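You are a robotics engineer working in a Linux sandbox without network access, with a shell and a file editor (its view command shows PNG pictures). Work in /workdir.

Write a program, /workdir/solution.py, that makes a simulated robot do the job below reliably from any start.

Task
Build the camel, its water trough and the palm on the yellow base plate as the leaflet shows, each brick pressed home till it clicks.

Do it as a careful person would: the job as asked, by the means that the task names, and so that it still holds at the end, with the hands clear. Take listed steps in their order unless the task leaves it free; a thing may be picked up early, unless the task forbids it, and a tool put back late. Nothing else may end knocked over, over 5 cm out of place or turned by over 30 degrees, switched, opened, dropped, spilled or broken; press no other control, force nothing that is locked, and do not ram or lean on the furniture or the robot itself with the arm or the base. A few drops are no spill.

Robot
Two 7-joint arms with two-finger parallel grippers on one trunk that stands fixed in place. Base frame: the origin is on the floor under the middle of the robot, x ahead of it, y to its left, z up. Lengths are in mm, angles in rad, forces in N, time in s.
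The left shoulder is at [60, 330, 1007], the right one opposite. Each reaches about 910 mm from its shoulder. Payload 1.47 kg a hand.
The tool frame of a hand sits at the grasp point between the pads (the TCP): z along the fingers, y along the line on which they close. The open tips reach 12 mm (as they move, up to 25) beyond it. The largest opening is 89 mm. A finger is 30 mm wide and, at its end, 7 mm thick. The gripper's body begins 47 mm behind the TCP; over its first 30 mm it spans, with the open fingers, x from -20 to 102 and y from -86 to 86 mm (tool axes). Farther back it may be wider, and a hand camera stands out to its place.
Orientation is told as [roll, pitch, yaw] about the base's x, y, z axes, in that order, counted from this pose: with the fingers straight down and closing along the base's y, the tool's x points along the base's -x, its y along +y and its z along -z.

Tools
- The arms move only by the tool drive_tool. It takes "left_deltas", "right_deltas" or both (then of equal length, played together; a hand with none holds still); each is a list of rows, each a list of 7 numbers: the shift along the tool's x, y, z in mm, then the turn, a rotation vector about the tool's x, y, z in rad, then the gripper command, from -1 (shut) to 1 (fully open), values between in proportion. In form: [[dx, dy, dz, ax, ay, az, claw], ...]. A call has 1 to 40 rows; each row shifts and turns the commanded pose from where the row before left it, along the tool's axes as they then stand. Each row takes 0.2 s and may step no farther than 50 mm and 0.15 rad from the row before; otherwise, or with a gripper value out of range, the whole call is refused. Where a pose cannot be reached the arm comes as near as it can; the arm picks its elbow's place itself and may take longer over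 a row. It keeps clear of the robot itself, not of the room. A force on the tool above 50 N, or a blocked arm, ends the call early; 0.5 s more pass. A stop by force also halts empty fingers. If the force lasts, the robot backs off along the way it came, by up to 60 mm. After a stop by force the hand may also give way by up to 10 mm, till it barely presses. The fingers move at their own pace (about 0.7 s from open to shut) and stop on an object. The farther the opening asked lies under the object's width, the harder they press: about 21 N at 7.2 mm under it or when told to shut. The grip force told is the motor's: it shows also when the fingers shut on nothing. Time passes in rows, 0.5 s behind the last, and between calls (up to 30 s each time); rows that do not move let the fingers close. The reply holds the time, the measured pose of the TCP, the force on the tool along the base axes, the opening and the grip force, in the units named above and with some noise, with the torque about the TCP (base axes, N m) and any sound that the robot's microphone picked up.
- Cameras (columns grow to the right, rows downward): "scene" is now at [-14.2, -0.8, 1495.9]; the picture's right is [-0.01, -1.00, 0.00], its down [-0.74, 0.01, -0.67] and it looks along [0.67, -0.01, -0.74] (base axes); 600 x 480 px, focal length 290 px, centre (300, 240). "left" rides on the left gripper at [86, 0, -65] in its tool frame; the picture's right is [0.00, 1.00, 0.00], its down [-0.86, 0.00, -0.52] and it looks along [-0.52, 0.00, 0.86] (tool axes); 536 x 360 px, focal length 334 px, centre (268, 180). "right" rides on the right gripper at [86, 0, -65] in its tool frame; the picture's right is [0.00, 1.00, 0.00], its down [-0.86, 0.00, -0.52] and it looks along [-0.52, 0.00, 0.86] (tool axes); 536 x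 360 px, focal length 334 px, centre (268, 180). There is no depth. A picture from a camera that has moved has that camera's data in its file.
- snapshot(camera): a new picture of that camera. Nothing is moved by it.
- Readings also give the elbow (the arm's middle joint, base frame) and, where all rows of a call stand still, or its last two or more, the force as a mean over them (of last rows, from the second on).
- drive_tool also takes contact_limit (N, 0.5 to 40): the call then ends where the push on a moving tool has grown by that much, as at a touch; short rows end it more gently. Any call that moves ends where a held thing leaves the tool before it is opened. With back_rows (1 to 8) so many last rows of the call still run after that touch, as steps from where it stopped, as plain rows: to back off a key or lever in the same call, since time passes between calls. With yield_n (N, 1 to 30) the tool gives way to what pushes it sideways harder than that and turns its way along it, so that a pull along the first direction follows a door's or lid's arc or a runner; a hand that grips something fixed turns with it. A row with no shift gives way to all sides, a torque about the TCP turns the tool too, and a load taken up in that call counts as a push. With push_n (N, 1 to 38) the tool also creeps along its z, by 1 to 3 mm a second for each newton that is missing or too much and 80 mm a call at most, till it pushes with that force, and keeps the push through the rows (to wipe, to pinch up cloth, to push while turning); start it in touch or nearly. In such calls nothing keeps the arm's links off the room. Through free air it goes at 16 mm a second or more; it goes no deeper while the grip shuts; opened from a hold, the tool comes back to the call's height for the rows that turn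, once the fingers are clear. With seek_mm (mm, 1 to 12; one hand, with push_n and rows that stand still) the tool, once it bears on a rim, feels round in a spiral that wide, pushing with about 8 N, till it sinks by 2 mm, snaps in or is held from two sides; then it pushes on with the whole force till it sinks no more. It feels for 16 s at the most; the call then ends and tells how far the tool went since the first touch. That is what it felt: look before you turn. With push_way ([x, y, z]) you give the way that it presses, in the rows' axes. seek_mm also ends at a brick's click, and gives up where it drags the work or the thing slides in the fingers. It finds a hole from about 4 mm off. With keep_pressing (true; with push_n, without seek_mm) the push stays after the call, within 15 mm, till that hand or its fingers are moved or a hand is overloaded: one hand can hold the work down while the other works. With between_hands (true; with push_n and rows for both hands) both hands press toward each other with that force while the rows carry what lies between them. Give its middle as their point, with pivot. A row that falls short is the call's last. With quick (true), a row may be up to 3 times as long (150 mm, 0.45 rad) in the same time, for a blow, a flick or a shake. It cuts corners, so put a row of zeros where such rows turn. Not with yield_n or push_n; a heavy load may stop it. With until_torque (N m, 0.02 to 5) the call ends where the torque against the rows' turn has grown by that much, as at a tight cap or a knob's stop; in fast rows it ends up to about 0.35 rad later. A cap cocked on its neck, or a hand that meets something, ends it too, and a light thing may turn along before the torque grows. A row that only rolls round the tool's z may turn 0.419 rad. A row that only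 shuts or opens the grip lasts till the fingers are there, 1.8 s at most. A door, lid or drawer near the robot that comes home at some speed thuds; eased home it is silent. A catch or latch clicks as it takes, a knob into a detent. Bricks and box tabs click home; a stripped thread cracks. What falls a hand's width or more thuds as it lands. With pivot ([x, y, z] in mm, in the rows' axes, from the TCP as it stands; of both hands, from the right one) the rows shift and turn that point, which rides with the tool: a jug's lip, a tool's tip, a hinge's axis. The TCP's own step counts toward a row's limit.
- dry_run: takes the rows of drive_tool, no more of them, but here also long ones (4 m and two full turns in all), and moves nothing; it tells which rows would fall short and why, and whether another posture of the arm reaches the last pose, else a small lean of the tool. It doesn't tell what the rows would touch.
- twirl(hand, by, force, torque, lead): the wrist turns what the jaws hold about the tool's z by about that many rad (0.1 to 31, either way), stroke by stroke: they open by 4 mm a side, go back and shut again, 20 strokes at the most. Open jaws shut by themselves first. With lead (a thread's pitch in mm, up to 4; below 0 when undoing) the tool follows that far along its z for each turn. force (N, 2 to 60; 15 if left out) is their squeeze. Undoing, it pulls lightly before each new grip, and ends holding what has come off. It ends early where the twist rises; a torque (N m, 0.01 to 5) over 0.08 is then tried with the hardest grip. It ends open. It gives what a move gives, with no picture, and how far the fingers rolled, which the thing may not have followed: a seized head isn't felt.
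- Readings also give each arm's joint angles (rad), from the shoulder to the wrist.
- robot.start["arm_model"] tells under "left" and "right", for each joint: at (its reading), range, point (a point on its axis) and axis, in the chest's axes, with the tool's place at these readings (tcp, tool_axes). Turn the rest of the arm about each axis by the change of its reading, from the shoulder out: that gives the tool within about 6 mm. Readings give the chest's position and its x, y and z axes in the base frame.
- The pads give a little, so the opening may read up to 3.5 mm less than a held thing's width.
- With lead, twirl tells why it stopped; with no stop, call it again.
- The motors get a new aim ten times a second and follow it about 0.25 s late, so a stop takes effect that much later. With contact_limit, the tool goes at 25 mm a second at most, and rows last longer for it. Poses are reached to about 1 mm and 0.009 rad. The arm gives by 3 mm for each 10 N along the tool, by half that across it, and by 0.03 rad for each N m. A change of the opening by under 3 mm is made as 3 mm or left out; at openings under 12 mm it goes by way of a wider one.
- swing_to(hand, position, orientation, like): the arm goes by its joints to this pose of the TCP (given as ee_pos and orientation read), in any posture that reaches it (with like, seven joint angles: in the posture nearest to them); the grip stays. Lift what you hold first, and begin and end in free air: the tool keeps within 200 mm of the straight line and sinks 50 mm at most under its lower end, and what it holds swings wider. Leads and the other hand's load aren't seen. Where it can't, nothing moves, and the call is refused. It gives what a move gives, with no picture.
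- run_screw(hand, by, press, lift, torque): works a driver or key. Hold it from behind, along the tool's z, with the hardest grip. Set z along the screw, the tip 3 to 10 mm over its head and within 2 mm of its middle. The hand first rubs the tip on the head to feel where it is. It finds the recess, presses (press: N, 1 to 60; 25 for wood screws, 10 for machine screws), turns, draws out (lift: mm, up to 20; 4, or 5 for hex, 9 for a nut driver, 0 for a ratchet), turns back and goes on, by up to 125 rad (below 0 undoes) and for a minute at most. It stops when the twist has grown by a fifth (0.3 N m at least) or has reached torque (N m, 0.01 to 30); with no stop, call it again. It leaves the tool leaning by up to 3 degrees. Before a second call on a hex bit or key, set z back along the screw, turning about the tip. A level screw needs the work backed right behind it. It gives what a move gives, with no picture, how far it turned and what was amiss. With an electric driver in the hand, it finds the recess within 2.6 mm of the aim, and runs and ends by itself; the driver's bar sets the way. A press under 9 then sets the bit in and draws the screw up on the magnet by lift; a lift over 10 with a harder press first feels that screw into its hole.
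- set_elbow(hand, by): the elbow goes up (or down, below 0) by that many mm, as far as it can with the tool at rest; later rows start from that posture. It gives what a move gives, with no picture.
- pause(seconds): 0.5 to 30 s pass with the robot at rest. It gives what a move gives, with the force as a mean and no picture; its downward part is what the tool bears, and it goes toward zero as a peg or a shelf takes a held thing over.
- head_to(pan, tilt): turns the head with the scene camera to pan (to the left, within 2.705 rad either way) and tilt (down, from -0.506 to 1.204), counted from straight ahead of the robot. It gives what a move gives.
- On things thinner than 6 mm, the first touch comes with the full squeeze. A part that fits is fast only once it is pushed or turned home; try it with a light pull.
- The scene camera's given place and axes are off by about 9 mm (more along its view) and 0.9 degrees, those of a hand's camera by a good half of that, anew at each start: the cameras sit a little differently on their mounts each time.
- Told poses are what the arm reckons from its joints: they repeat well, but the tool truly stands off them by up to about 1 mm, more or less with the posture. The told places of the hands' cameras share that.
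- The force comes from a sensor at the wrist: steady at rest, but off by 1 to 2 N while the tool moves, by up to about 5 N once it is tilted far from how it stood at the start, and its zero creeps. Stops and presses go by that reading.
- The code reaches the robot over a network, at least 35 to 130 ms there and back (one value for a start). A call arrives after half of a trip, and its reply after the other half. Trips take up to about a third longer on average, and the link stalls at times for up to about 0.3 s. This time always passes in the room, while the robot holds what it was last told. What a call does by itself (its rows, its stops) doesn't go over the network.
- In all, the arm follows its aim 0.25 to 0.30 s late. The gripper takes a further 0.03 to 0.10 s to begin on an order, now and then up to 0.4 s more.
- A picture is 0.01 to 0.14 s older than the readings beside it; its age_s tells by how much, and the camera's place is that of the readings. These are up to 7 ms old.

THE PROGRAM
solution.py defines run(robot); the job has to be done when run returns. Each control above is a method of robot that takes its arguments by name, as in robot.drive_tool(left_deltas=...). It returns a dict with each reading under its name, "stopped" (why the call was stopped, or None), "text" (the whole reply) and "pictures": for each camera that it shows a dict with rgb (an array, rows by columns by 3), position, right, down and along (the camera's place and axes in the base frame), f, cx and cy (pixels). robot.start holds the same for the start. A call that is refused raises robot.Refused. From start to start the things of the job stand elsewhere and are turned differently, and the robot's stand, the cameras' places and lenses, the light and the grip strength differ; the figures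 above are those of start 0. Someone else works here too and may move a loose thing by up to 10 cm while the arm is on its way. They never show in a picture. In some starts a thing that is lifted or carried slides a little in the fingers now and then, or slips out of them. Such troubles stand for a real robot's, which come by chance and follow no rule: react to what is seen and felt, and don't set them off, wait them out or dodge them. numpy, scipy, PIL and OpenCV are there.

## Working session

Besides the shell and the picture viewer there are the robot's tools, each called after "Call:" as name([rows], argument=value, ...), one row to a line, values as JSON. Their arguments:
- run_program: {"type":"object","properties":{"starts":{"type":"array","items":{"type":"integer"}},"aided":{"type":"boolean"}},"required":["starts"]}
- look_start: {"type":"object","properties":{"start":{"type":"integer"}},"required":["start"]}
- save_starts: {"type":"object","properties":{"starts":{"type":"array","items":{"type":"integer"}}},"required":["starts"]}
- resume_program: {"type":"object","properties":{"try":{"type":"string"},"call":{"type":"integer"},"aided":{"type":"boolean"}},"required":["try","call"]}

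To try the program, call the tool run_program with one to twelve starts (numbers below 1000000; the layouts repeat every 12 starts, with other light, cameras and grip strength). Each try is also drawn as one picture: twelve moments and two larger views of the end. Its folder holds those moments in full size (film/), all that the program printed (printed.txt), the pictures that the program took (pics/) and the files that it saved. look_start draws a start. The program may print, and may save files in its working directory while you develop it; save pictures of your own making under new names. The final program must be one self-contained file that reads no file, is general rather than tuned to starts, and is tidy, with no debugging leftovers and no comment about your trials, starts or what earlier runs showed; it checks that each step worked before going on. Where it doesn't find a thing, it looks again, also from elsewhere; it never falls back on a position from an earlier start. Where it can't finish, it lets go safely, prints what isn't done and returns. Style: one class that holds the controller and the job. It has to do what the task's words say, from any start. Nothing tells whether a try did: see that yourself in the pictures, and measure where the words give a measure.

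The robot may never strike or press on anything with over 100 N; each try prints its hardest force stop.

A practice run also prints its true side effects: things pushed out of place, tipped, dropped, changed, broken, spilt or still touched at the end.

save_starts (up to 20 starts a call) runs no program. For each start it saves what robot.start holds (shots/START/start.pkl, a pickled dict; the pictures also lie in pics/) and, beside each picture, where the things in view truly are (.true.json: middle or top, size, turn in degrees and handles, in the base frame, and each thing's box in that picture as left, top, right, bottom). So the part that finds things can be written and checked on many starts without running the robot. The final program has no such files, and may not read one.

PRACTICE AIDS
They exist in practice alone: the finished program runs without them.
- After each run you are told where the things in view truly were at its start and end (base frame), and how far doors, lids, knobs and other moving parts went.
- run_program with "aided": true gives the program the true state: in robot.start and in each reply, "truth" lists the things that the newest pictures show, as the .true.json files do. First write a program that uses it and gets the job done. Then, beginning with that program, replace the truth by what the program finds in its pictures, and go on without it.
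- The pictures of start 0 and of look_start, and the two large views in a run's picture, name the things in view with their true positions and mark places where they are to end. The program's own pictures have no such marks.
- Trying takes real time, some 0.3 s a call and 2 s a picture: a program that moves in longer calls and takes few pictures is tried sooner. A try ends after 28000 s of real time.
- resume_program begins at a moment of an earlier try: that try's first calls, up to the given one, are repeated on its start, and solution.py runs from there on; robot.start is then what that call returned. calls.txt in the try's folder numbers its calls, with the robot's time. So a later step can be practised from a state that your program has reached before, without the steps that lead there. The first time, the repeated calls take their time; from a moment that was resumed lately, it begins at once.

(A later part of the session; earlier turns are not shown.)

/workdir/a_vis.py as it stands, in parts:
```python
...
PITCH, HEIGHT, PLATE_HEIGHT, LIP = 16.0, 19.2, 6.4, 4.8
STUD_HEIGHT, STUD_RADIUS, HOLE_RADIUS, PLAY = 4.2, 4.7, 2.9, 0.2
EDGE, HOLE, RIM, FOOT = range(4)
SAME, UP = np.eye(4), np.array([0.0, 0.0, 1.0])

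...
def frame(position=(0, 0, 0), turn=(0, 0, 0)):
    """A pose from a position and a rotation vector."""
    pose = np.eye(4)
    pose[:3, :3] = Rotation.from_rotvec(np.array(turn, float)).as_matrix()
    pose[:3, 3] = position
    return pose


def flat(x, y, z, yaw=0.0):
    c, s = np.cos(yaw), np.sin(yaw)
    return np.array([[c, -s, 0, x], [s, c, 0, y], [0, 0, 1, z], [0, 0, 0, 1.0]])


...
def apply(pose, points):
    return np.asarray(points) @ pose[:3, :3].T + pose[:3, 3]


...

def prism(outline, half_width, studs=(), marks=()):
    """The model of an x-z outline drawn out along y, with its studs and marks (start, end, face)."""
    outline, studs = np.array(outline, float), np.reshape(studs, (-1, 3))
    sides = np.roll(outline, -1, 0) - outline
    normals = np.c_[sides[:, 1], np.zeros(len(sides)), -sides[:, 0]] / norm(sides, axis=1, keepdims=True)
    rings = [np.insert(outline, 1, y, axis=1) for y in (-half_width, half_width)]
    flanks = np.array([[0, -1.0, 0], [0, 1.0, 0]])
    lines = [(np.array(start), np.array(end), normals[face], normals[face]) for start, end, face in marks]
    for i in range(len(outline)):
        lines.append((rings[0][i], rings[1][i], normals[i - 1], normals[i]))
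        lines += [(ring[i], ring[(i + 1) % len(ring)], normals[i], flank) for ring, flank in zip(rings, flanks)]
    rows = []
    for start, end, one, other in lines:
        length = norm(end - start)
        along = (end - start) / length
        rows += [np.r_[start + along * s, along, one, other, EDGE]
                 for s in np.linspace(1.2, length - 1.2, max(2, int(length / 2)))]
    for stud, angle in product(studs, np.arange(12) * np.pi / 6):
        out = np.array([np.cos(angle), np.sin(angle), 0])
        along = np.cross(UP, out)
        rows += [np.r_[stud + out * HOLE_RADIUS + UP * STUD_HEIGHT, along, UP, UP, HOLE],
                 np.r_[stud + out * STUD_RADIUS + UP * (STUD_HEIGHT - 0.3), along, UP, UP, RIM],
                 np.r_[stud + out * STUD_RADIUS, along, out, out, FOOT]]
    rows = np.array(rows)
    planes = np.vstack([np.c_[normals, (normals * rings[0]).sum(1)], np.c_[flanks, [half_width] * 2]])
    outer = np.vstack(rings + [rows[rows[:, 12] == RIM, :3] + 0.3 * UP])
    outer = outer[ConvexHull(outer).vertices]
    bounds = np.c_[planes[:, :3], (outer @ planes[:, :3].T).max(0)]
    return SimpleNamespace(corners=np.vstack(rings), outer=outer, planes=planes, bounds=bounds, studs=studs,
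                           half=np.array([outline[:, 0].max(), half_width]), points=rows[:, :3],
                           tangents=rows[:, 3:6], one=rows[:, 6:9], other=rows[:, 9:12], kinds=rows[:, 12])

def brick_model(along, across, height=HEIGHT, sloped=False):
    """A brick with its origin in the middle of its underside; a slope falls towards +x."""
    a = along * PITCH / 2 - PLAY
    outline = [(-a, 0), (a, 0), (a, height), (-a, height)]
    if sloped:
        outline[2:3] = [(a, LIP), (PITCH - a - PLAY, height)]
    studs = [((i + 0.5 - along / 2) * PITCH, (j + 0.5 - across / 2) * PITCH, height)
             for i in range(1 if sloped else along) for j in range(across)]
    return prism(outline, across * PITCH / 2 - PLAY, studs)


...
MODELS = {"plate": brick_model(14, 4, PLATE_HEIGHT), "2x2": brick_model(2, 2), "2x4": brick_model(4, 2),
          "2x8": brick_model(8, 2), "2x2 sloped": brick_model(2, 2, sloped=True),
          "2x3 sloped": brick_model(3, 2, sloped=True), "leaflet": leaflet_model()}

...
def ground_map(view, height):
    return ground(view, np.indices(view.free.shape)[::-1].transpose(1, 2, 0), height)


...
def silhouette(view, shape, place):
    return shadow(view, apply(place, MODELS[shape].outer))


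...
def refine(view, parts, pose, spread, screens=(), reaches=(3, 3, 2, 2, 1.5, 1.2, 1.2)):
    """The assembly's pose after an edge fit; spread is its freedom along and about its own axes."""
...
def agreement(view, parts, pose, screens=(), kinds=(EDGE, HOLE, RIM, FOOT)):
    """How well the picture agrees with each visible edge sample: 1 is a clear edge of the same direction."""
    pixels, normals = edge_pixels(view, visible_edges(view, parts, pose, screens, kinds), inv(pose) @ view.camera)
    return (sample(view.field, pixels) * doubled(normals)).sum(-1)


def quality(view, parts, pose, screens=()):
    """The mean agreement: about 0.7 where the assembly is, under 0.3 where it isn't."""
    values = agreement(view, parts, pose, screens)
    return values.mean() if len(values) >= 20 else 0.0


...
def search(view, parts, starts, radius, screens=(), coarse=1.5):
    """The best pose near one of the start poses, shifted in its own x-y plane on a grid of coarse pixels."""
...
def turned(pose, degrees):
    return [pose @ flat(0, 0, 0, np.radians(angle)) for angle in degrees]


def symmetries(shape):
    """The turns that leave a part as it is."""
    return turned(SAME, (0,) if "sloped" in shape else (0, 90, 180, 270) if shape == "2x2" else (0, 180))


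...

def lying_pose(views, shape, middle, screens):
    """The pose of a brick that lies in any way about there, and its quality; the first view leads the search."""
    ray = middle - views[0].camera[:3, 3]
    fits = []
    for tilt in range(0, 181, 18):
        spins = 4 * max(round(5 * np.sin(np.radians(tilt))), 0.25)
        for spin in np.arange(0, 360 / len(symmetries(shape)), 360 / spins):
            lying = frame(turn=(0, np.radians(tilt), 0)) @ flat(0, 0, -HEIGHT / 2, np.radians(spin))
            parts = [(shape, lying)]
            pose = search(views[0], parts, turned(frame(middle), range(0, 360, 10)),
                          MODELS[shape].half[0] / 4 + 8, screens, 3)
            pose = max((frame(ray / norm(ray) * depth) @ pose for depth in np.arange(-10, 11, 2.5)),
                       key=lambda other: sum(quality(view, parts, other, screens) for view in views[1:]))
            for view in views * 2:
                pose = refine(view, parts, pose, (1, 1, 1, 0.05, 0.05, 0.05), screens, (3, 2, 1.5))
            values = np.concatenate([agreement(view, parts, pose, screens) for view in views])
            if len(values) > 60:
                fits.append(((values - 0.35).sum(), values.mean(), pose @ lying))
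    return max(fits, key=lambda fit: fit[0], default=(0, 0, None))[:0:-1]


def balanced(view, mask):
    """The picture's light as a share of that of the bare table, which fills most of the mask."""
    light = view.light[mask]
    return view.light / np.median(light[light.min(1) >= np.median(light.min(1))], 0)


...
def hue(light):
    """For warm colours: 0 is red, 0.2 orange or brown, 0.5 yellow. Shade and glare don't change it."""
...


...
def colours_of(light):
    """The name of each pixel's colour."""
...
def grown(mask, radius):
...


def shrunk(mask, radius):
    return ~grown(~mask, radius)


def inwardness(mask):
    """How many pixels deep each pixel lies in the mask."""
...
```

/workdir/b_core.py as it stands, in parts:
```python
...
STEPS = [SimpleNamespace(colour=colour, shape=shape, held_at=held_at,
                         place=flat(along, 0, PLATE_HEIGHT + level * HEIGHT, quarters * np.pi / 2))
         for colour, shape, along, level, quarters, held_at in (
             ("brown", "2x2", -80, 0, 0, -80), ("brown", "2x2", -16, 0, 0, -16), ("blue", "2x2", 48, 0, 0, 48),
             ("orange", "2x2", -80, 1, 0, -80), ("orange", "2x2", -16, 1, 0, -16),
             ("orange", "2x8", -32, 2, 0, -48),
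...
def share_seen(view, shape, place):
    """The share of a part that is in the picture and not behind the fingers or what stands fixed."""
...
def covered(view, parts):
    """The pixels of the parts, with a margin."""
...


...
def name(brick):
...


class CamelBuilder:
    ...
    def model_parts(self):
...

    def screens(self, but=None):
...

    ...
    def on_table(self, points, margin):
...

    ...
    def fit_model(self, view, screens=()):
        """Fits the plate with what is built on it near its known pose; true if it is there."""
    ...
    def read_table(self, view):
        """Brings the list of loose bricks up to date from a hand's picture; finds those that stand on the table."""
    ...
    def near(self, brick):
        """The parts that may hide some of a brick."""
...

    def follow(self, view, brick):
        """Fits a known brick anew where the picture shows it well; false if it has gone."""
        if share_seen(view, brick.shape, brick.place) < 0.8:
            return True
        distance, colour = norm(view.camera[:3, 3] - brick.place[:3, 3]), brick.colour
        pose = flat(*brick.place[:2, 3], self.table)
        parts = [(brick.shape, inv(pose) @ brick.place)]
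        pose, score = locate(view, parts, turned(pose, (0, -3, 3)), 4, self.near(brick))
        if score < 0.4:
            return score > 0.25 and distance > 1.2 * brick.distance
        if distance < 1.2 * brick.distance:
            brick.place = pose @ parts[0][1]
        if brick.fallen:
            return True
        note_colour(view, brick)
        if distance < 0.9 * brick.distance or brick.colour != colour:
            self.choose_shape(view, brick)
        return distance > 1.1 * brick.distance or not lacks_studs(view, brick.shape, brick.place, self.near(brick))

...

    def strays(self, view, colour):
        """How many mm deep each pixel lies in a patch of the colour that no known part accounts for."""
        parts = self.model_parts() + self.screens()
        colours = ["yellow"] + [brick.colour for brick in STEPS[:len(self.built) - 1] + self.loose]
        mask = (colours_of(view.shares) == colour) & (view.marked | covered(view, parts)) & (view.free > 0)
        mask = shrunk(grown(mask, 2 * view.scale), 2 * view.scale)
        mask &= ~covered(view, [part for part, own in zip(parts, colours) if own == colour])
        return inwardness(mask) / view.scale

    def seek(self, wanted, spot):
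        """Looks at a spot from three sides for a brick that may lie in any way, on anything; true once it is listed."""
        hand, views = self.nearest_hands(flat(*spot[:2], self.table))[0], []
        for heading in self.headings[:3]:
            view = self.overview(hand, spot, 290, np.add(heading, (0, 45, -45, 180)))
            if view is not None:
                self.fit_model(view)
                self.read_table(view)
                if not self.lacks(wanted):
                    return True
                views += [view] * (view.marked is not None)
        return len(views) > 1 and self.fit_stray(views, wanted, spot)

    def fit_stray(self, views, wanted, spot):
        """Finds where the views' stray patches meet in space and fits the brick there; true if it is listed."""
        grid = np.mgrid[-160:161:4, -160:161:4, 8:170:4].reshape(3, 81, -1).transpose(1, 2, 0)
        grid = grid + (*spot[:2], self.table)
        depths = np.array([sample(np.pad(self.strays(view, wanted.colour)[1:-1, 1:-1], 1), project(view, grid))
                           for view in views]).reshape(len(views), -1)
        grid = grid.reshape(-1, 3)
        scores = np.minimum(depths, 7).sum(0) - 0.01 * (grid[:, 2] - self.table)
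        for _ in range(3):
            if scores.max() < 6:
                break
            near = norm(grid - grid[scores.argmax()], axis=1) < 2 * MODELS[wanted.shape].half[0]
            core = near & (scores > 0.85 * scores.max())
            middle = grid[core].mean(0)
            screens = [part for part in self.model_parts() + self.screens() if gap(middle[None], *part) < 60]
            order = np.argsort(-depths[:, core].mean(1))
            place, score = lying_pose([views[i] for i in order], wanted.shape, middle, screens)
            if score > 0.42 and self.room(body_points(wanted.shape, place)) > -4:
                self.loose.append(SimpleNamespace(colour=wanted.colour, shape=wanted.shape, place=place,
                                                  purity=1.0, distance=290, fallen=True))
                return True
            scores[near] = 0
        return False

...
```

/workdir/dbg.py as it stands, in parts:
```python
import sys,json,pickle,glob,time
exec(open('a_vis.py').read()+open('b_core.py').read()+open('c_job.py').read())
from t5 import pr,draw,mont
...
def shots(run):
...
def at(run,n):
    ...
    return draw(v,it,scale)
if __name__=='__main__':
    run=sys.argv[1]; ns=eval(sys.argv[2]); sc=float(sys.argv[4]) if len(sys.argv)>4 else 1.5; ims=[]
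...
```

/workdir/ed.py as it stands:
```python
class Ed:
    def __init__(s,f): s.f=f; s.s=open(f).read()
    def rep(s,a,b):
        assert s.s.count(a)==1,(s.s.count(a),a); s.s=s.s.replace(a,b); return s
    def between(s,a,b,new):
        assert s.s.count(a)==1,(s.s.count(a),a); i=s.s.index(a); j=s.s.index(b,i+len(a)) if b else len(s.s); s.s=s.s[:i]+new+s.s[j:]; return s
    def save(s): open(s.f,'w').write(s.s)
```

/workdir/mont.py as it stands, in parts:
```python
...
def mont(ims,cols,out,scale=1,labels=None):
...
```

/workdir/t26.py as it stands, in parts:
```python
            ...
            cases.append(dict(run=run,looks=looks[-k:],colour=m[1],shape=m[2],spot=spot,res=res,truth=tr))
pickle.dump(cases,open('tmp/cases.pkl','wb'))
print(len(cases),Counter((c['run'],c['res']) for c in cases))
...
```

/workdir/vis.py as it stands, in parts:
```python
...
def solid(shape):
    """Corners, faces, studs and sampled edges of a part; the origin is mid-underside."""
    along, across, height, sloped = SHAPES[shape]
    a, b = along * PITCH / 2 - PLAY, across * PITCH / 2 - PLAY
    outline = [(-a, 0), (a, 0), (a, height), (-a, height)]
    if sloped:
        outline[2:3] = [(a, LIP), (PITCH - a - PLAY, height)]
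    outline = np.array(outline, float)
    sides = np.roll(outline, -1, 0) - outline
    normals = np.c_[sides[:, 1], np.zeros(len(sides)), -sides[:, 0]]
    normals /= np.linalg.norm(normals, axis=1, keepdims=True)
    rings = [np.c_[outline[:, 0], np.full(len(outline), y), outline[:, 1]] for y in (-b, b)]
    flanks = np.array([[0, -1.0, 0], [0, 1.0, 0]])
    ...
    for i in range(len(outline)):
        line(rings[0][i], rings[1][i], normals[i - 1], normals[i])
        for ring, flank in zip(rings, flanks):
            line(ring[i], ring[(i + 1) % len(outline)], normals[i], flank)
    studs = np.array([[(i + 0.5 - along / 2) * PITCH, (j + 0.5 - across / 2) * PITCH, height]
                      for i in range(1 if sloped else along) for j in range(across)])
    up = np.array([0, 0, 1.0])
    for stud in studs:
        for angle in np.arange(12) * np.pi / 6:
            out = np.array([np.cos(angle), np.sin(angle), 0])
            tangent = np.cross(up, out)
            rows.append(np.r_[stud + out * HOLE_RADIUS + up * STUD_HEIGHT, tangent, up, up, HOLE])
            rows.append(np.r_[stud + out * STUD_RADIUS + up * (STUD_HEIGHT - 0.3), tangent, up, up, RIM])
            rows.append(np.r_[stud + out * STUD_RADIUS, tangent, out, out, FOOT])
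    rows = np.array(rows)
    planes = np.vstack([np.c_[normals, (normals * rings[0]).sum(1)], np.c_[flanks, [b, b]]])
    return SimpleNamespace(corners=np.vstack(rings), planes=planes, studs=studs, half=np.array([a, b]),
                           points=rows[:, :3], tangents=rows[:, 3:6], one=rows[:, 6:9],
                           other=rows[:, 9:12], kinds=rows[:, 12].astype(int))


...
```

```bash
cd /workdir && python - <<'E'
from ed import Ed
Ed('a_vis.py').rep('''STUD_HEIGHT, STUD_RADIUS, HOLE_RADIUS, PLAY = 4.2, 4.7, 2.9, 0.2
''','''STUD_HEIGHT, STUD_RADIUS, HOLE_RADIUS, PLAY = 4.2, 4.7, 2.9, 0.2
WALL, TUBE_RADII = 3.0, (4.6, 6.6)
''').rep('''def prism(outline, half_width, studs=(), marks=()):
    """The model of an x-z outline drawn out along y, with its studs and marks (start, end, face)."""''',
'''def prism(outline, half_width, studs=(), tubes=(), marks=()):
    """The model of an x-z outline drawn out along y, with studs, tubes underneath and marks (start, end, face)."""''').rep(
'''    for stud, angle in product(studs, np.arange(12) * np.pi / 6):
        out = np.array([np.cos(angle), np.sin(angle), 0])
        along = np.cross(UP, out)
        rows += [np.r_[stud + out * HOLE_RADIUS + UP * STUD_HEIGHT, along, UP, UP, HOLE],
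                 np.r_[stud + out * STUD_RADIUS + UP * (STUD_HEIGHT - 0.3), along, UP, UP, RIM],
                 np.r_[stud + out * STUD_RADIUS, along, out, out, FOOT]]
''','''    for angle in np.arange(12) * np.pi / 6:
        out = np.array([np.cos(angle), np.sin(angle), 0])
        along = np.cross(UP, out)
        for stud in studs:
            rows += [np.r_[stud + out * HOLE_RADIUS + UP * STUD_HEIGHT, along, UP, UP, HOLE],
                     np.r_[stud + out * STUD_RADIUS + UP * (STUD_HEIGHT - 0.3), along, UP, UP, RIM],
                     np.r_[stud + out * STUD_RADIUS, along, out, out, FOOT]]
        rows += [np.r_[tube + out * radius, along, -UP, -UP, EDGE] for tube, radius in product(tubes, TUBE_RADII)]
''').rep('''    a = along * PITCH / 2 - PLAY
''','''    a, b = along * PITCH / 2 - PLAY, across * PITCH / 2 - PLAY
''').rep('''    return prism(outline, across * PITCH / 2 - PLAY, studs)
''','''    tubes = [((i - along / 2) * PITCH, 0, 0) for i in range(1, along)]
    hollow = [(x * (a - WALL), y * (b - WALL), 0) for x, y in ((1, 1), (-1, 1), (-1, -1), (1, -1))]
    return prism(outline, b, studs, tubes, [(hollow[i - 1], hollow[i], 0) for i in range(4)])
''').save()
E
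cat > t27.py <<'E'
"bench for fit_stray"
from dbg import *
N={'2x2':'two-by-two brick','2x4':'two-by-four brick','2x8':'two-by-eight brick','2x2 sloped':'two-by-two sloped brick','2x3 sloped':'two-by-three sloped brick'}
cases=pickle.load(open('tmp/cases.pkl','rb'))
def fallen_truth(k):
    out=[t for t in k['truth'] if t['name']==k['colour']+' '+N[k['shape']] and norm(np.subtract(t['centre'][:2],k['spot'][:2]))<170 and t['centre'][2]>700]
    return out
def load(k):
    vs=[]
    c=at(k['run'],k['looks'][-1])[0]
    for n in k['looks']:
        c1,v=at(k['run'],n); c.active=c1.active; c.reading=c1.reading; c.fit_model(v); c.read_table(v)
        if v.marked is not None: vs.append(v)
    return c,vs
def pick_cases():
    sel=[];seen=set()
    for i,k in enumerate(cases):
        T=[t for t in fallen_truth(k) if t['tilt']>3]
        key=(k['run'],k['res'],tuple((tuple(np.round(np.array(t['centre'])/6)),round(t['tilt']/10)) for t in T))
        if key not in seen: seen.add(key); sel.append(i)
    return sel
def centre(shape,place):
    o=MODELS[shape].outer; return apply(place,(o.min(0)+o.max(0))/2)
if __name__=='__main__':
    sel=eval(sys.argv[1]) if sys.argv[1][0]=='[' else pick_cases()[int(sys.argv[1])::2]
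    for i in sel:
        k=cases[i]; c,vs=load(k); w=SimpleNamespace(colour=k['colour'],shape=k['shape']); t0=time.process_time()
        ok=len(vs)>1 and c.fit_stray(vs,w,k['spot']); dt=time.process_time()-t0
        T=fallen_truth(k); s='%3d %s %d %s %s was %d now %d %.0fs'%(i,k['run'][2:].replace('_start','_'),k['looks'][-1],k['colour'][:2],k['shape'],k['res'],ok,dt)
        if ok:
            b=c.loose[-1]; m=centre(b.shape,b.place); tilt=np.degrees(np.arccos(np.clip(b.place[2,2],-1,1)))
            t=min(T,key=lambda t:norm(t['centre']-m),default=None)
            s+=' q %.2f'%np.concatenate([agreement(v,[(b.shape,SAME)],b.place,c.near(b)) for v in vs]).mean()
            s+=' err %.1f tilt %.0f/%s z %.0f'%(norm(t['centre']-m),tilt,t['tilt'],t['centre'][2]) if t else ' NO TRUTH %s'%m.round()
        else: s+=' truth '+str([(t['centre'],t['tilt']) for t in T if t['tilt']>3])
        print(s,flush=True)
E
python -c "
from t27 import *
print(len(pick_cases()))"; (python t27.py 0 > tmp/b0.txt & python t27.py 1 > tmp/b1.txt; wait); sort -n tmp/b0.txt tmp/b1.txt
```

```text
73
Still running in the background as job /tmp/bash_jobs.1000/1a0e00d61d35 (pid 5963).
```

```bash
cd /workdir && sort -n tmp/b0.txt tmp/b1.txt | cut -c1-130; tail -3 /tmp/bash_jobs.1000/1a0e00d61d35/stderr
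```

```text
  0 5_2 193 bl 2x2 was 1 now 1 8s q 0.81 err 0.8 tilt 179/180 z 762
  1 5_2 324 bl 2x2 was 1 now 1 8s q 0.87 err 1.7 tilt 178/180 z 762
  2 5_5 95 br 2x2 was 1 now 1 7s q 0.63 err 1.2 tilt 2/1 z 762
  4 5_6 125 br 2x2 was 1 now 1 8s q 0.59 err 1.1 tilt 1/0 z 762
  5 5_6 194 bl 2x2 was 1 now 1 8s q 0.53 err 1.5 tilt 64/71 z 767
  6 5_6 267 or 2x2 was 1 now 1 10s q 0.79 err 0.6 tilt 157/157 z 767
  7 5_6 291 or 2x2 was 0 now 1 5s q 0.85 err 1.2 tilt 180/180 z 752
  8 5_6 341 or 2x2 was 1 now 1 10s q 0.82 err 0.8 tilt 180/180 z 781
  9 5_6 362 or 2x2 was 1 now 1 10s q 0.83 err 0.2 tilt 179/180 z 781
 10 5_6 429 or 2x2 was 0 now 1 12s q 0.63 err 3.1 tilt 91/90 z 756
 11 5_6 458 or 2x2 was 1 now 1 10s q 0.54 err 107.4 tilt 90/0 z 777
 12 5_6 499 or 2x2 was 1 now 1 10s q 0.56 err 0.7 tilt 90/90 z 756
 13 6_0 144 br 2x2 was 1 now 1 9s q 0.70 err 33.3 tilt 5/0 z 758
 15 6_0 292 or 2x2 was 0 now 0 32s truth [([607.0, 80.0, 766.0], 51)]
 19 6_0 348 or 2x2 was 1 now 1 20s q 0.43 err 3.0 tilt 136/51 z 766
 20 6_0 375 or 2x2 was 1 now 1 5s q 0.87 err 0.7 tilt 180/180 z 752
 22 6_0 422 or 2x2 was 1 now 1 7s q 0.88 err 1.2 tilt 179/180 z 752
 25 6_0 490 or 2x2 was 1 now 1 8s q 0.89 err 0.9 tilt 179/180 z 752
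 32 6_0 637 or 2x2 was 1 now 1 11s q 0.87 err 0.7 tilt 180/180 z 752
 38 6_1 145 br 2x2 was 1 now 1 8s q 0.88 err 1.1 tilt 179/180 z 752
 39 6_1 170 br 2x2 was 1 now 1 6s q 0.81 err 1.2 tilt 179/180 z 752
 40 6_1 191 br 2x2 was 1 now 1 16s q 0.83 err 1.6 tilt 179/180 z 752
 42 6_1 240 br 2x2 was 1 now 1 6s q 0.83 err 1.7 tilt 179/180 z 752
 43 6_1 264 br 2x2 was 1 now 1 5s q 0.88 err 1.7 tilt 128/128 z 757
 44 6_1 322 bl 2x2 was 1 now 1 10s q 0.73 err 0.7 tilt 1/0 z 762
 45 6_1 781 br 2x2 was 1 now 1 6s q 0.54 err 2.6 tilt 104/90 z 756
 47 6_1 885 br 2x2 was 0 now 0 39s truth [([717.0, -87.0, 757.0], 128)]
 49 6_1 942 br 2x2 was 0 now 0 42s truth []
 70 6_10 107 br 2x2 was 1 now 1 7s q 0.57 err 2.1 tilt 0/0 z 762
 71 6_10 236 or 2x2 was 1 now 1 10s q 0.82 err 1.6 tilt 180/180 z 752
 72 6_10 262 or 2x2 was 0 now 0 28s truth [([730.0, 63.0, 752.0], 180)]
 73 6_10 346 or 2x2 was 1 now 1 12s q 0.63 err 2.0 tilt 0/0 z 781
 75 6_10 414 or 2x2 was 1 now 1 14s q 0.64 err 6.0 tilt 172/180 z 752
 76 6_10 441 or 2x2 was 1 now 1 6s q 0.84 err 2.0 tilt 178/180 z 752
 77 6_10 465 or 2x2 was 1 now 1 12s q 0.81 err 3.0 tilt 175/180 z 752
 80 6_10 512 or 2x2 was 1 now 1 5s q 0.80 err 2.1 tilt 178/180 z 752
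 81 6_10 536 or 2x2 was 1 now 1 13s q 0.81 err 2.6 tilt 176/180 z 752
 84 6_10 598 or 2x2 was 1 now 1 5s q 0.85 err 3.7 tilt 173/180 z 752
 85 6_10 622 or 2x2 was 1 now 1 5s q 0.79 err 2.7 tilt 176/180 z 752
 88 6_10 723 or 2x2 was 1 now 1 8s q 0.76 err 1.5 tilt 127/128 z 757
 90 6_2 83 bl 2x2 was 1 now 1 5s q 0.66 err 2.0 tilt 89/90 z 756
 91 6_2 107 bl 2x2 was 1 now 1 6s q 0.88 err 1.6 tilt 180/180 z 752
 92 6_2 128 bl 2x2 was 1 now 1 6s q 0.90 err 1.0 tilt 180/180 z 752
 95 6_2 196 bl 2x2 was 1 now 1 5s q 0.89 err 1.0 tilt 180/180 z 752
 96 6_2 217 bl 2x2 was 1 now 1 5s q 0.89 err 1.4 tilt 180/180 z 752
 97 6_2 241 bl 2x2 was 1 now 1 5s q 0.84 err 1.7 tilt 180/180 z 752
 99 6_2 286 bl 2x2 was 1 now 1 5s q 0.86 err 1.4 tilt 178/180 z 752
101 6_2 332 bl 2x2 was 1 now 1 5s q 0.89 err 1.3 tilt 180/180 z 752
102 6_2 357 bl 2x2 was 1 now 1 6s q 0.89 err 0.8 tilt 179/180 z 752
103 6_2 382 bl 2x2 was 1 now 1 4s q 0.89 err 1.6 tilt 179/180 z 752
104 6_2 407 bl 2x2 was 1 now 1 6s q 0.88 err 1.0 tilt 180/180 z 752
110 6_3 410 or 2x2 sloped was 1 now 1 36s q 0.74 err 1.2 tilt 1/1 z 820
111 6_3 664 br 2x2 was 1 now 1 6s q 0.67 err 2.2 tilt 90/90 z 756
112 6_5 124 br 2x2 was 0 now 1 7s q 0.43 err 1.1 tilt 91/90 z 766
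113 6_5 144 br 2x2 was 1 now 0 21s truth [([600.0, -6.0, 766.0], 90)]
127 6_5 332 br 2x2 was 1 now 1 8s q 0.53 err 1.5 tilt 3/0 z 752
128 6_5 502 or 2x8 was 1 now 1 44s q 0.61 err 17.1 tilt 179/180 z 752
129 6_5 527 or 2x8 was 1 now 1 23s q 0.91 err 1.2 tilt 180/180 z 752
130 6_5 551 or 2x8 was 0 now 0 79s truth [([712.0, 192.0, 804.0], 90)]
132 6_5 578 or 2x8 was 1 now 0 104s truth [([712.0, 192.0, 804.0], 90)]
155 6_6 213 or 2x2 was 1 now 1 11s q 0.64 err 0.6 tilt 89/90 z 766
156 6_6 284 or 2x8 was 1 now 1 25s q 0.60 err 16.5 tilt 168/180 z 752
157 6_6 310 or 2x8 was 1 now 0 83s truth [([656.0, 246.0, 804.0], 90)]
158 6_6 334 or 2x8 was 1 now 1 20s q 0.53 err 32.6 tilt 179/180 z 752
159 6_6 358 or 2x8 was 1 now 1 23s q 0.92 err 0.9 tilt 179/180 z 752
160 6_6 382 or 2x8 was 0 now 0 66s truth [([698.0, 198.0, 804.0], 90)]
161 6_6 400 or 2x8 was 1 now 0 83s truth [([698.0, 198.0, 804.0], 90)]
165 6_6 490 or 2x8 was 1 now 1 27s q 0.46 NO TRUTH [692. 179. 806.]
166 6_6 509 br 2x2 was 0 now 0 0s truth []
191 6_9 224 or 2x2 was 1 now 1 10s q 0.80 err 0.7 tilt 122/122 z 780
192 6_9 249 or 2x2 was 1 now 1 4s q 0.71 err 1.0 tilt 90/90 z 756
193 6_9 808 gr 2x4 was 0 now 0 83s truth []
194 6_9 826 gr 2x4 was 1 now 1 37s q 0.67 NO TRUTH [552. -49. 771.]
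```

```bash
cd /workdir && cat > t28.py <<'E'
from t27 import *
ims=[];lab=[]
for i in eval(sys.argv[1]):
    k=cases[i]; c,vs=load(k)
    for v in vs:
        im=v.rgb.astype(np.uint8).copy(); d=c.strays(v,k['colour'])
        cs,_=cv2.findContours((d>0).astype(np.uint8),cv2.RETR_LIST,cv2.CHAIN_APPROX_NONE); cv2.drawContours(im,cs,-1,(0,255,255),1)
        ims.append(im); lab.append(i)
    for _ in range(3-len(vs)): ims.append(ims[-1]*0); lab.append(i)
mont([cv2.resize(m,None,fx=0.62,fy=0.62,interpolation=cv2.INTER_AREA) for m in ims],6,'tmp/m.png',1,lab)
E
python t28.py "[130,157,15,47,72,113,193,128]"
```

```text
(no output)
```

View /workdir/tmp/m.png

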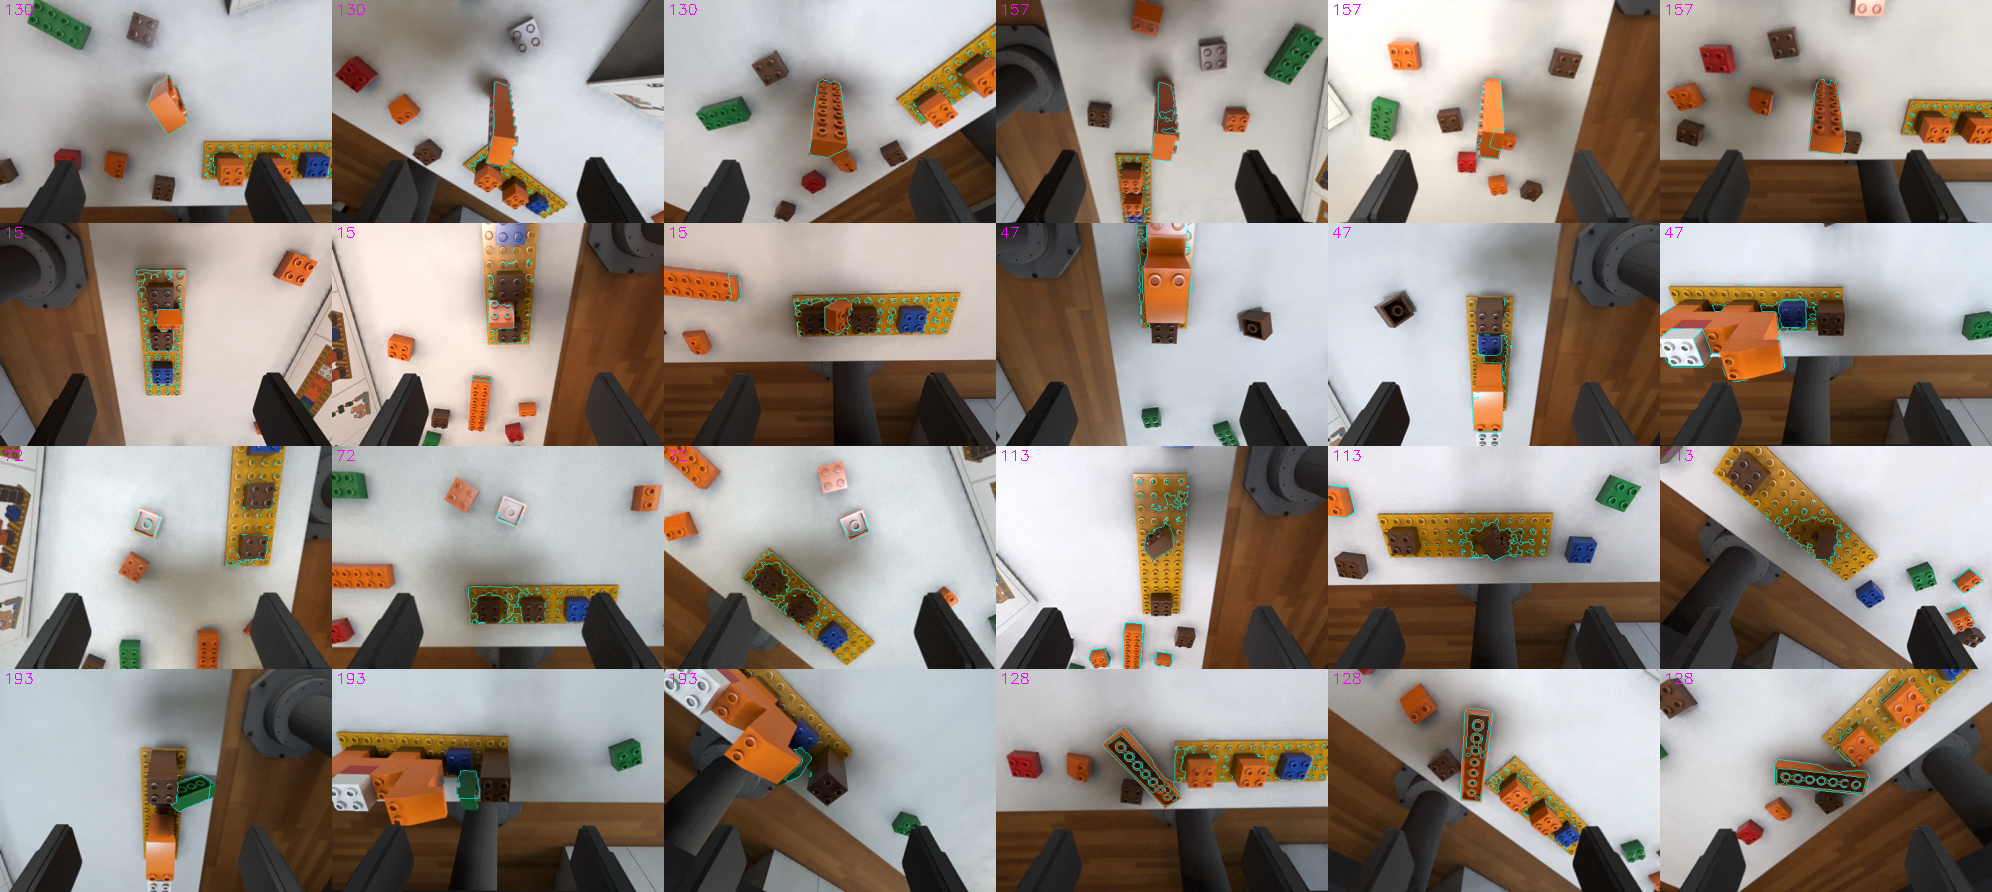

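```bash
cd /workdir && cat > t29.py <<'E'
from t27 import *
P=[];B={'orange':[],'brown':[]}
for i in pick_cases()[::3]:
    k=cases[i]; c,vs=load(k)
    for v in vs:
        parts=c.model_parts(); m=shrunk(silhouette(v,*parts[0]),2)&~covered(v,parts[1:]+c.screens())&(v.free>0)
        L=v.shares[m]; nm=colours_of(L); w=np.isin(nm,('orange','brown'))
        if m.sum()>1000 and not any(abs(t['centre'][0]-600)<50 and abs(t['centre'][1]-20)<130 and t['tilt']>3 for t in k['truth']): P.append([w.mean()]+[(w&(hue(L)<h)).mean() for h in (0.36,0.33,0.3,0.27)])
        for b in c.loose:
            if b.colour in B and share_seen(v,b.shape,b.place)>0.95:
                L=v.shares[shrunk(silhouette(v,b.shape,b.place),2)&v.seen]; B[b.colour].append([(colours_of(L)==b.colour).mean()]+[((colours_of(L)==b.colour)&(hue(L)<h)).mean() for h in (0.36,0.33,0.3,0.27)])
print('plate',np.percentile(P,(50,90,100),axis=0))
for k in B: print(k,np.percentile(B[k],(0,10,50),axis=0))
E
python t29.py
```

```text
plate [[0.14 0.01 0.   0.   0.  ]
 [0.35 0.12 0.09 0.07 0.04]
 [0.46 0.27 0.26 0.26 0.25]]
orange [[0.64 0.64 0.64 0.64 0.53]
 [0.8  0.79 0.79 0.78 0.78]
 [0.97 0.97 0.97 0.97 0.97]]
brown [[0.41 0.39 0.36 0.3  0.03]
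 [0.9  0.89 0.83 0.57 0.09]
 [0.98 0.97 0.95 0.8  0.23]]
```

```bash
cd /workdir && python - <<'E'
from ed import Ed
Ed('a_vis.py').between('def lying_pose(','def balanced(','''def lying_pose(views, shape, middle, table, screens):
    """The pose of a brick that lies in any way about there, and its quality; the first view leads the search."""
    def agreements(pose):
        return np.concatenate([agreement(view, [(shape, SAME)], pose, screens) for view in views])

    def merit(pose):
        return (agreements(pose) - 0.3).sum()

    def polished(pose, lying):
        for view in views * 2:
            pose = refine(view, [(shape, lying)], pose, (1, 1, 1, 0.05, 0.05, 0.05), screens, (3, 2, 1.5))
        return pose @ lying

    ray, half, fits = middle - views[0].camera[:3, 3], MODELS[shape].half[0], []
    for tilt in np.radians(range(0, 181, 18)):
        spins = max(4 * round(5 * np.sin(tilt)), 1)
        for spin in np.radians(np.arange(0, 360 / len(symmetries(shape)), 360 / spins)):
            lying = frame(turn=(0, tilt, 0)) @ flat(0, 0, -HEIGHT / 2, spin)
            resting = table - apply(lying, MODELS[shape].outer)[:, 2].min()
            start = flat(*middle[:2], resting if middle[2] < resting + 20 + half / 3 else middle[2])
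            pose = search(views[0], [(shape, lying)], turned(start, np.arange(0, 360, min(10, 320 / half))),
                          half / 3 + 7, screens, 3)
            poses = [frame(ray / norm(ray) * depth) @ pose for depth in np.arange(-15, 11, 2.5)]
            fits.append(polished(max(poses, key=lambda pose: merit(pose @ lying)), lying))
    best = max(fits, key=merit)
    best = max((polished(best @ flat(studs * PITCH, 0, 0), SAME) for studs in range(-2, 3)), key=merit)
    return best, agreements(best).mean() if merit(best) > 10 else 0.0


''').save()
Ed('b_core.py').between('    def strays(self','    def seek(self','''    def strays(self, view, colour):
        """How many mm deep each pixel lies in what no known part accounts for; before a part its colour must tell."""
        parts = self.model_parts() + self.screens()
        colours = ["yellow"] + [brick.colour for brick in STEPS[:len(self.built) - 1] + self.loose]
        alike = (colours_of(view.shares) == colour) & (view.free > 0)
        if colour in ("orange", "brown"):
            alike &= hue(view.shares) < 0.345
        mask = np.where(covered(view, parts), alike, view.marked)
        mask = shrunk(grown(mask, 2 * view.scale), 2 * view.scale)
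        mask &= ~covered(view, [part for part, own in zip(parts, colours) if own == colour])
        return inwardness(mask) / view.scale

''').rep('''lying_pose([views[i] for i in order], wanted.shape, middle, screens)
            if score > 0.42 and''','''lying_pose([views[i] for i in order], wanted.shape, middle, self.table, screens)
            if score > 0.4 and''').rep('''        if score < 0.4:
            return score > 0.25 and distance > 1.2 * brick.distance
''','''        if score < 0.4:
            return score > 0.15 if brick.fallen else score > 0.25 and distance > 1.2 * brick.distance
''').save()
E
L="[0,2,5,10,11,13,15,19,43,45,47,72,75,84,110,112,113,127,128,130,132,156,157,158,160,161,191,193,194]"
A=$(python -c "print(str($L[0::2]).replace(' ',''))"); B=$(python -c "print(str($L[1::2]).replace(' ',''))")
(python t27.py $A > tmp/b0.txt & python t27.py $B > tmp/b1.txt; wait); sort -n tmp/b0.txt tmp/b1.txt | cut -c1-130
```

```text
Still running in the background as job /tmp/bash_jobs.1000/20f24d5e4376 (pid 6182).
```

```bash
cd /workdir; cat /tmp/bash_jobs.1000/20f24d5e4376/rc 2>/dev/null; ps aux | grep t27 | head -3; sort -n tmp/b0.txt tmp/b1.txt | cut -c1-130; tail -3 /tmp/bash_jobs.1000/20f24d5e4376/stderr
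```

```text
agent     6321  0.0  0.0   4320  2656 ?        S    23:54   0:00 grep t27
  0 5_2 193 bl 2x2 was 1 now 1 10s q 0.81 err 0.9 tilt 179/180 z 762
  2 5_5 95 br 2x2 was 1 now 1 11s q 0.62 err 1.4 tilt 2/1 z 762
  5 5_6 194 bl 2x2 was 1 now 1 9s q 0.53 err 1.7 tilt 64/71 z 767
 10 5_6 429 or 2x2 was 0 now 1 14s q 0.63 err 3.3 tilt 91/90 z 756
 11 5_6 458 or 2x2 was 1 now 0 43s truth [([737.0, 88.0, 752.0], 180)]
 13 6_0 144 br 2x2 was 1 now 1 15s q 0.70 err 33.3 tilt 5/0 z 758
 15 6_0 292 or 2x2 was 0 now 0 27s truth [([607.0, 80.0, 766.0], 51)]
 19 6_0 348 or 2x2 was 1 now 0 37s truth [([607.0, 80.0, 766.0], 51)]
 43 6_1 264 br 2x2 was 1 now 1 7s q 0.87 err 1.8 tilt 128/128 z 757
 45 6_1 781 br 2x2 was 1 now 1 28s q 0.52 err 1.8 tilt 90/90 z 756
 47 6_1 885 br 2x2 was 0 now 1 25s q 0.46 err 66.2 tilt 88/0 z 777
 72 6_10 262 or 2x2 was 0 now 1 9s q 0.77 err 2.6 tilt 177/180 z 752
 75 6_10 414 or 2x2 was 1 now 0 44s truth [([720.0, 85.0, 752.0], 180)]
 84 6_10 598 or 2x2 was 1 now 1 37s q 0.80 err 3.3 tilt 175/180 z 752
110 6_3 410 or 2x2 sloped was 1 now 0 224s truth []
112 6_5 124 br 2x2 was 0 now 1 13s q 0.43 err 1.6 tilt 91/90 z 766
113 6_5 144 br 2x2 was 1 now 0 31s truth [([600.0, -6.0, 766.0], 90)]
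127 6_5 332 br 2x2 was 1 now 1 8s q 0.52 err 1.9 tilt 2/0 z 752
128 6_5 502 or 2x8 was 1 now 1 95s q 0.88 err 1.8 tilt 179/180 z 752
130 6_5 551 or 2x8 was 0 now 0 250s truth [([712.0, 192.0, 804.0], 90)]
156 6_6 284 or 2x8 was 1 now 1 52s q 0.84 err 3.1 tilt 171/180 z 752
158 6_6 334 or 2x8 was 1 now 1 52s q 0.90 err 1.1 tilt 180/180 z 752
```

```bash
cd /workdir && kill -- -$(cat /tmp/bash_jobs.1000/20f24d5e4376/pid); cat > t30.py <<'E'
"candidates only"
from t27 import *
import dbg
def cands(c,vs,k):
    out=[]
    def fake(views,shape,middle,table,screens): out.append(middle); return SAME,0.0
    old=dbg.lying_pose; dbg.lying_pose=fake
    c.fit_stray(vs,SimpleNamespace(colour=k['colour'],shape=k['shape']),k['spot']); dbg.lying_pose=old
    return out
if __name__=='__main__':
  for i in eval(sys.argv[1]):
    k=cases[i]; c,vs=load(k); T=fallen_truth(k)
    print(i,k['shape'],[m.round().astype(int).tolist() for m in cands(c,vs,k)],'| truth',[(list(map(int,t['centre'])),t['tilt']) for t in T if t['tilt']>0])
E
python t30.py "[11,13,15,19,47,75,84,110,113,130,157,160,193,194]"; python t28.py "[11,75,110,47,19,113]"
```

```text
11 2x2 [[550, 165, 757], [560, 154, 777], [579, 142, 802]] | truth [([737, 88, 752], 180)]
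13 2x2 [[596, 74, 760], [605, 70, 776], [735, 148, 751]] | truth []
15 2x2 [[607, 83, 764], [608, 85, 783], [647, 204, 750]] | truth [([607, 80, 766], 51)]
19 2x2 [[605, 84, 762], [610, 81, 782], [625, 81, 811]] | truth [([607, 80, 766], 51)]
47 2x2 [[556, -24, 753], [564, -1, 805], [561, -64, 797]] | truth [([717, -87, 757], 128)]
75 2x2 [[612, 168, 759], [633, 157, 761], [665, 151, 758]] | truth [([720, 85, 752], 180)]
84 2x2 [[626, 165, 758], [657, 153, 759], [724, 88, 759]] | truth [([725, 86, 752], 180)]
110 2x2 sloped [[566, 10, 793], [560, 23, 749], [561, 74, 758]] | truth [([596, 18, 820], 1)]
113 2x2 [[600, -4, 764], [601, -7, 784], [616, 3, 799]] | truth [([597, 110, 758], 1), ([600, -6, 766], 90)]
130 2x8 [[713, 197, 798], [719, 195, 877], [812, 120, 758]] | truth [([712, 192, 804], 90)]
157 2x8 [[656, 251, 790], [658, 248, 877], [646, 375, 750]] | truth [([656, 246, 804], 90)]
160 2x8 [[698, 204, 799], [706, 202, 875], [644, 318, 834]] | truth [([698, 198, 804], 90)]
193 2x4 [[564, -59, 790], [538, -20, 748], [606, -110, 750]] | truth []
194 2x4 [[565, -50, 791], [544, -50, 759], [584, -111, 755]] | truth []
```

View /workdir/tmp/m.png

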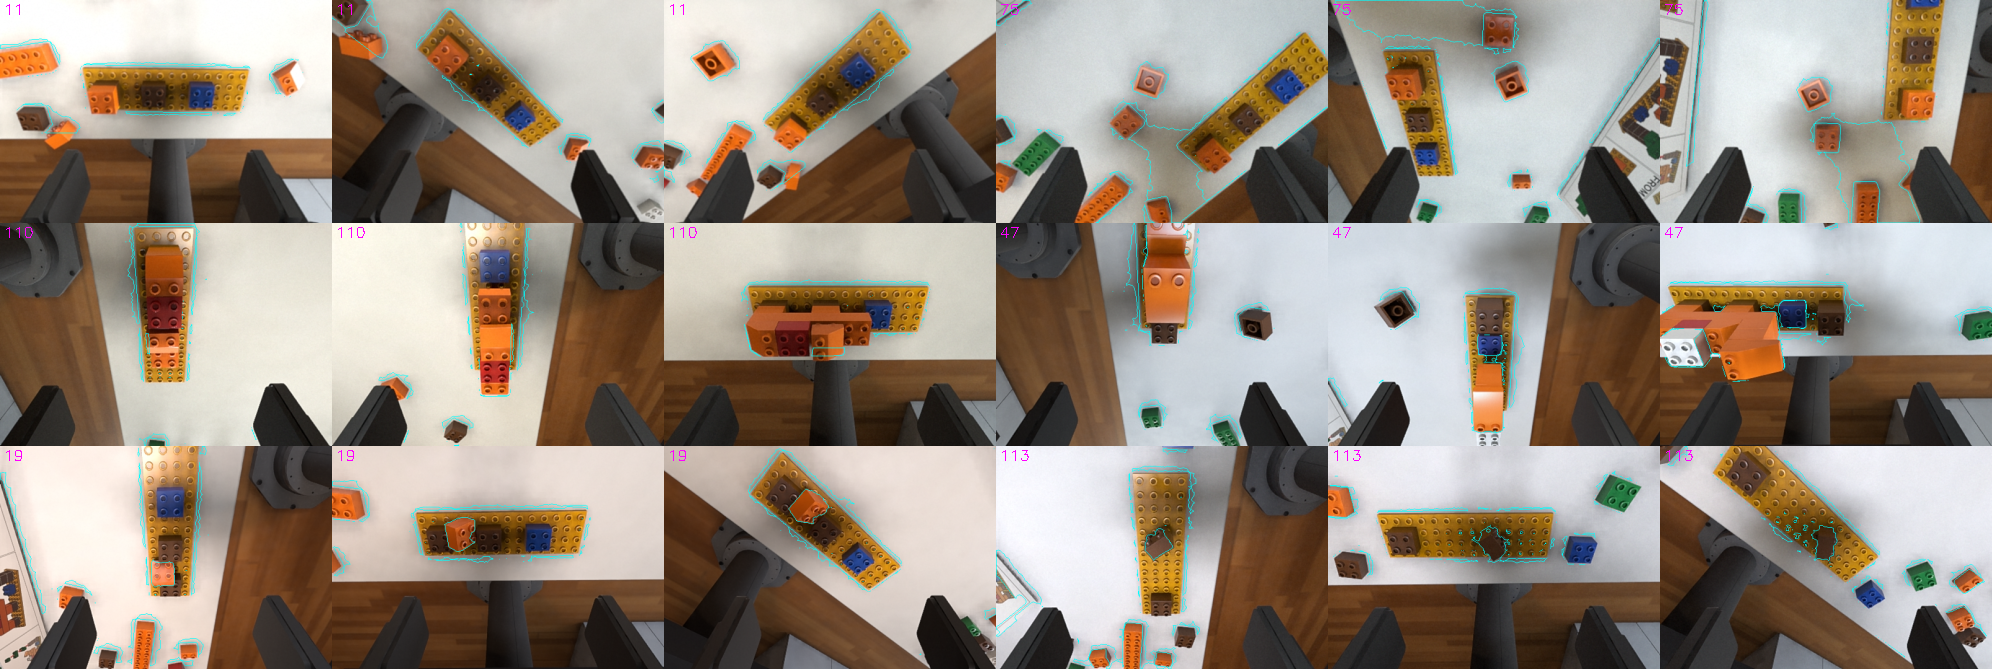

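```bash
cd /workdir && cat > t31.py <<'E'
from dbg import *
TH=(0.72,0.62,0.55,0.48); R=[];B=[]
for run in sys.argv[1:]:
    S=shots(run)
    for s in S[5:70]:
        n=s[0]
        if s[2][2,3]<900: continue
        c,v=at(run,n)
        if c.leaflet is None or len(c.loose)<15 or c.held: continue
        c.identify=lambda *a:None; c.follow=lambda *a:True; c.read_table(v)
        if v.marked is None: continue
        spots=ground_map(v,c.table); ranges=norm(spots-v.camera[:3,3],axis=2); unk=v.seen&c.on_table(spots,8); cov=covered(v,c.screens()); row=[]; D=[]
        for th in TH:
            L=v.shares; m=(L.min(-1)<th*L.max(-1))|(L.max(-1)<0.1)|(norm(v.field,axis=2)>0.5)
            m=shrunk(grown(m&unk,4*v.scale),4*v.scale); D.append(inwardness(m)*ranges/v.f)
            d=inwardness(m&~cov)*ranges/v.f; row.append((d>8.5).sum()/v.scale**2)
        R.append(row)
        for b in c.loose:
            if share_seen(v,b.shape,b.place)>0.95 and not b.fallen and quality(v,[(b.shape,SAME)],b.place)>0.4:
                sil=silhouette(v,b.shape,b.place); B.append((name(b),[d[sil].max() for d in D]))
pickle.dump((R,B),open('tmp/mk_%s.pkl'%sys.argv[1],'wb'))
E
rm -f tmp/mk_*; (python t31.py 016_start0 016_start1 016_start2 016_start3 & python t31.py 016_start5 016_start6 016_start9 016_start10; wait); python - <<'E'
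import pickle,glob,numpy as np
np.set_printoptions(precision=1,suppress=True)
R=[];B=[]
for f in glob.glob('/workdir/tmp/mk_*'): r,b=pickle.load(open(f,'rb')); R+=r; B+=b
R=np.array(R); print(len(R),'views with >800mm2 stray',(R>800).sum(0),'>100',(R>100).sum(0))
for n in sorted({b[0] for b in B}):
    A=np.array([b[1] for b in B if b[0]==n]); print(n,len(A),'missed',(A<8.5).sum(0),'min',A.min(0))
E
```

```text
175 views with >800mm2 stray [109  95  94  94] >100 [119 109 106 106]
blue 2x2 brick 30 missed [0 0 0 0] min [22.2 22.2 22.2 22.2]
brown 2x2 brick 187 missed [0 0 0 0] min [20.3 13.7 13.7 10.2]
green 2x2 brick 56 missed [0 0 0 0] min [21.3 21.3 21.3 21.3]
green 2x4 brick 26 missed [0 0 0 0] min [16.3 14.2 14.2 14.2]
orange 2x2 brick 110 missed [0 0 0 0] min [11.2 11.2 11.2 11.2]
orange 2x2 sloped brick 104 missed [0 0 0 0] min [18.3 18.3 18.3 18.3]
orange 2x3 sloped brick 41 missed [0 0 0 0] min [22.1 22.1 22.1 22.1]
orange 2x8 brick 28 missed [0 0 0 0] min [23.5 21.8 21.8 21.8]
red 2x2 brick 34 missed [0 0 0 0] min [22.7 21.4 21.4 21.4]
white 2x2 brick 36 missed [0 0 0 0] min [11.1 11.1 11.1 11.1]
```

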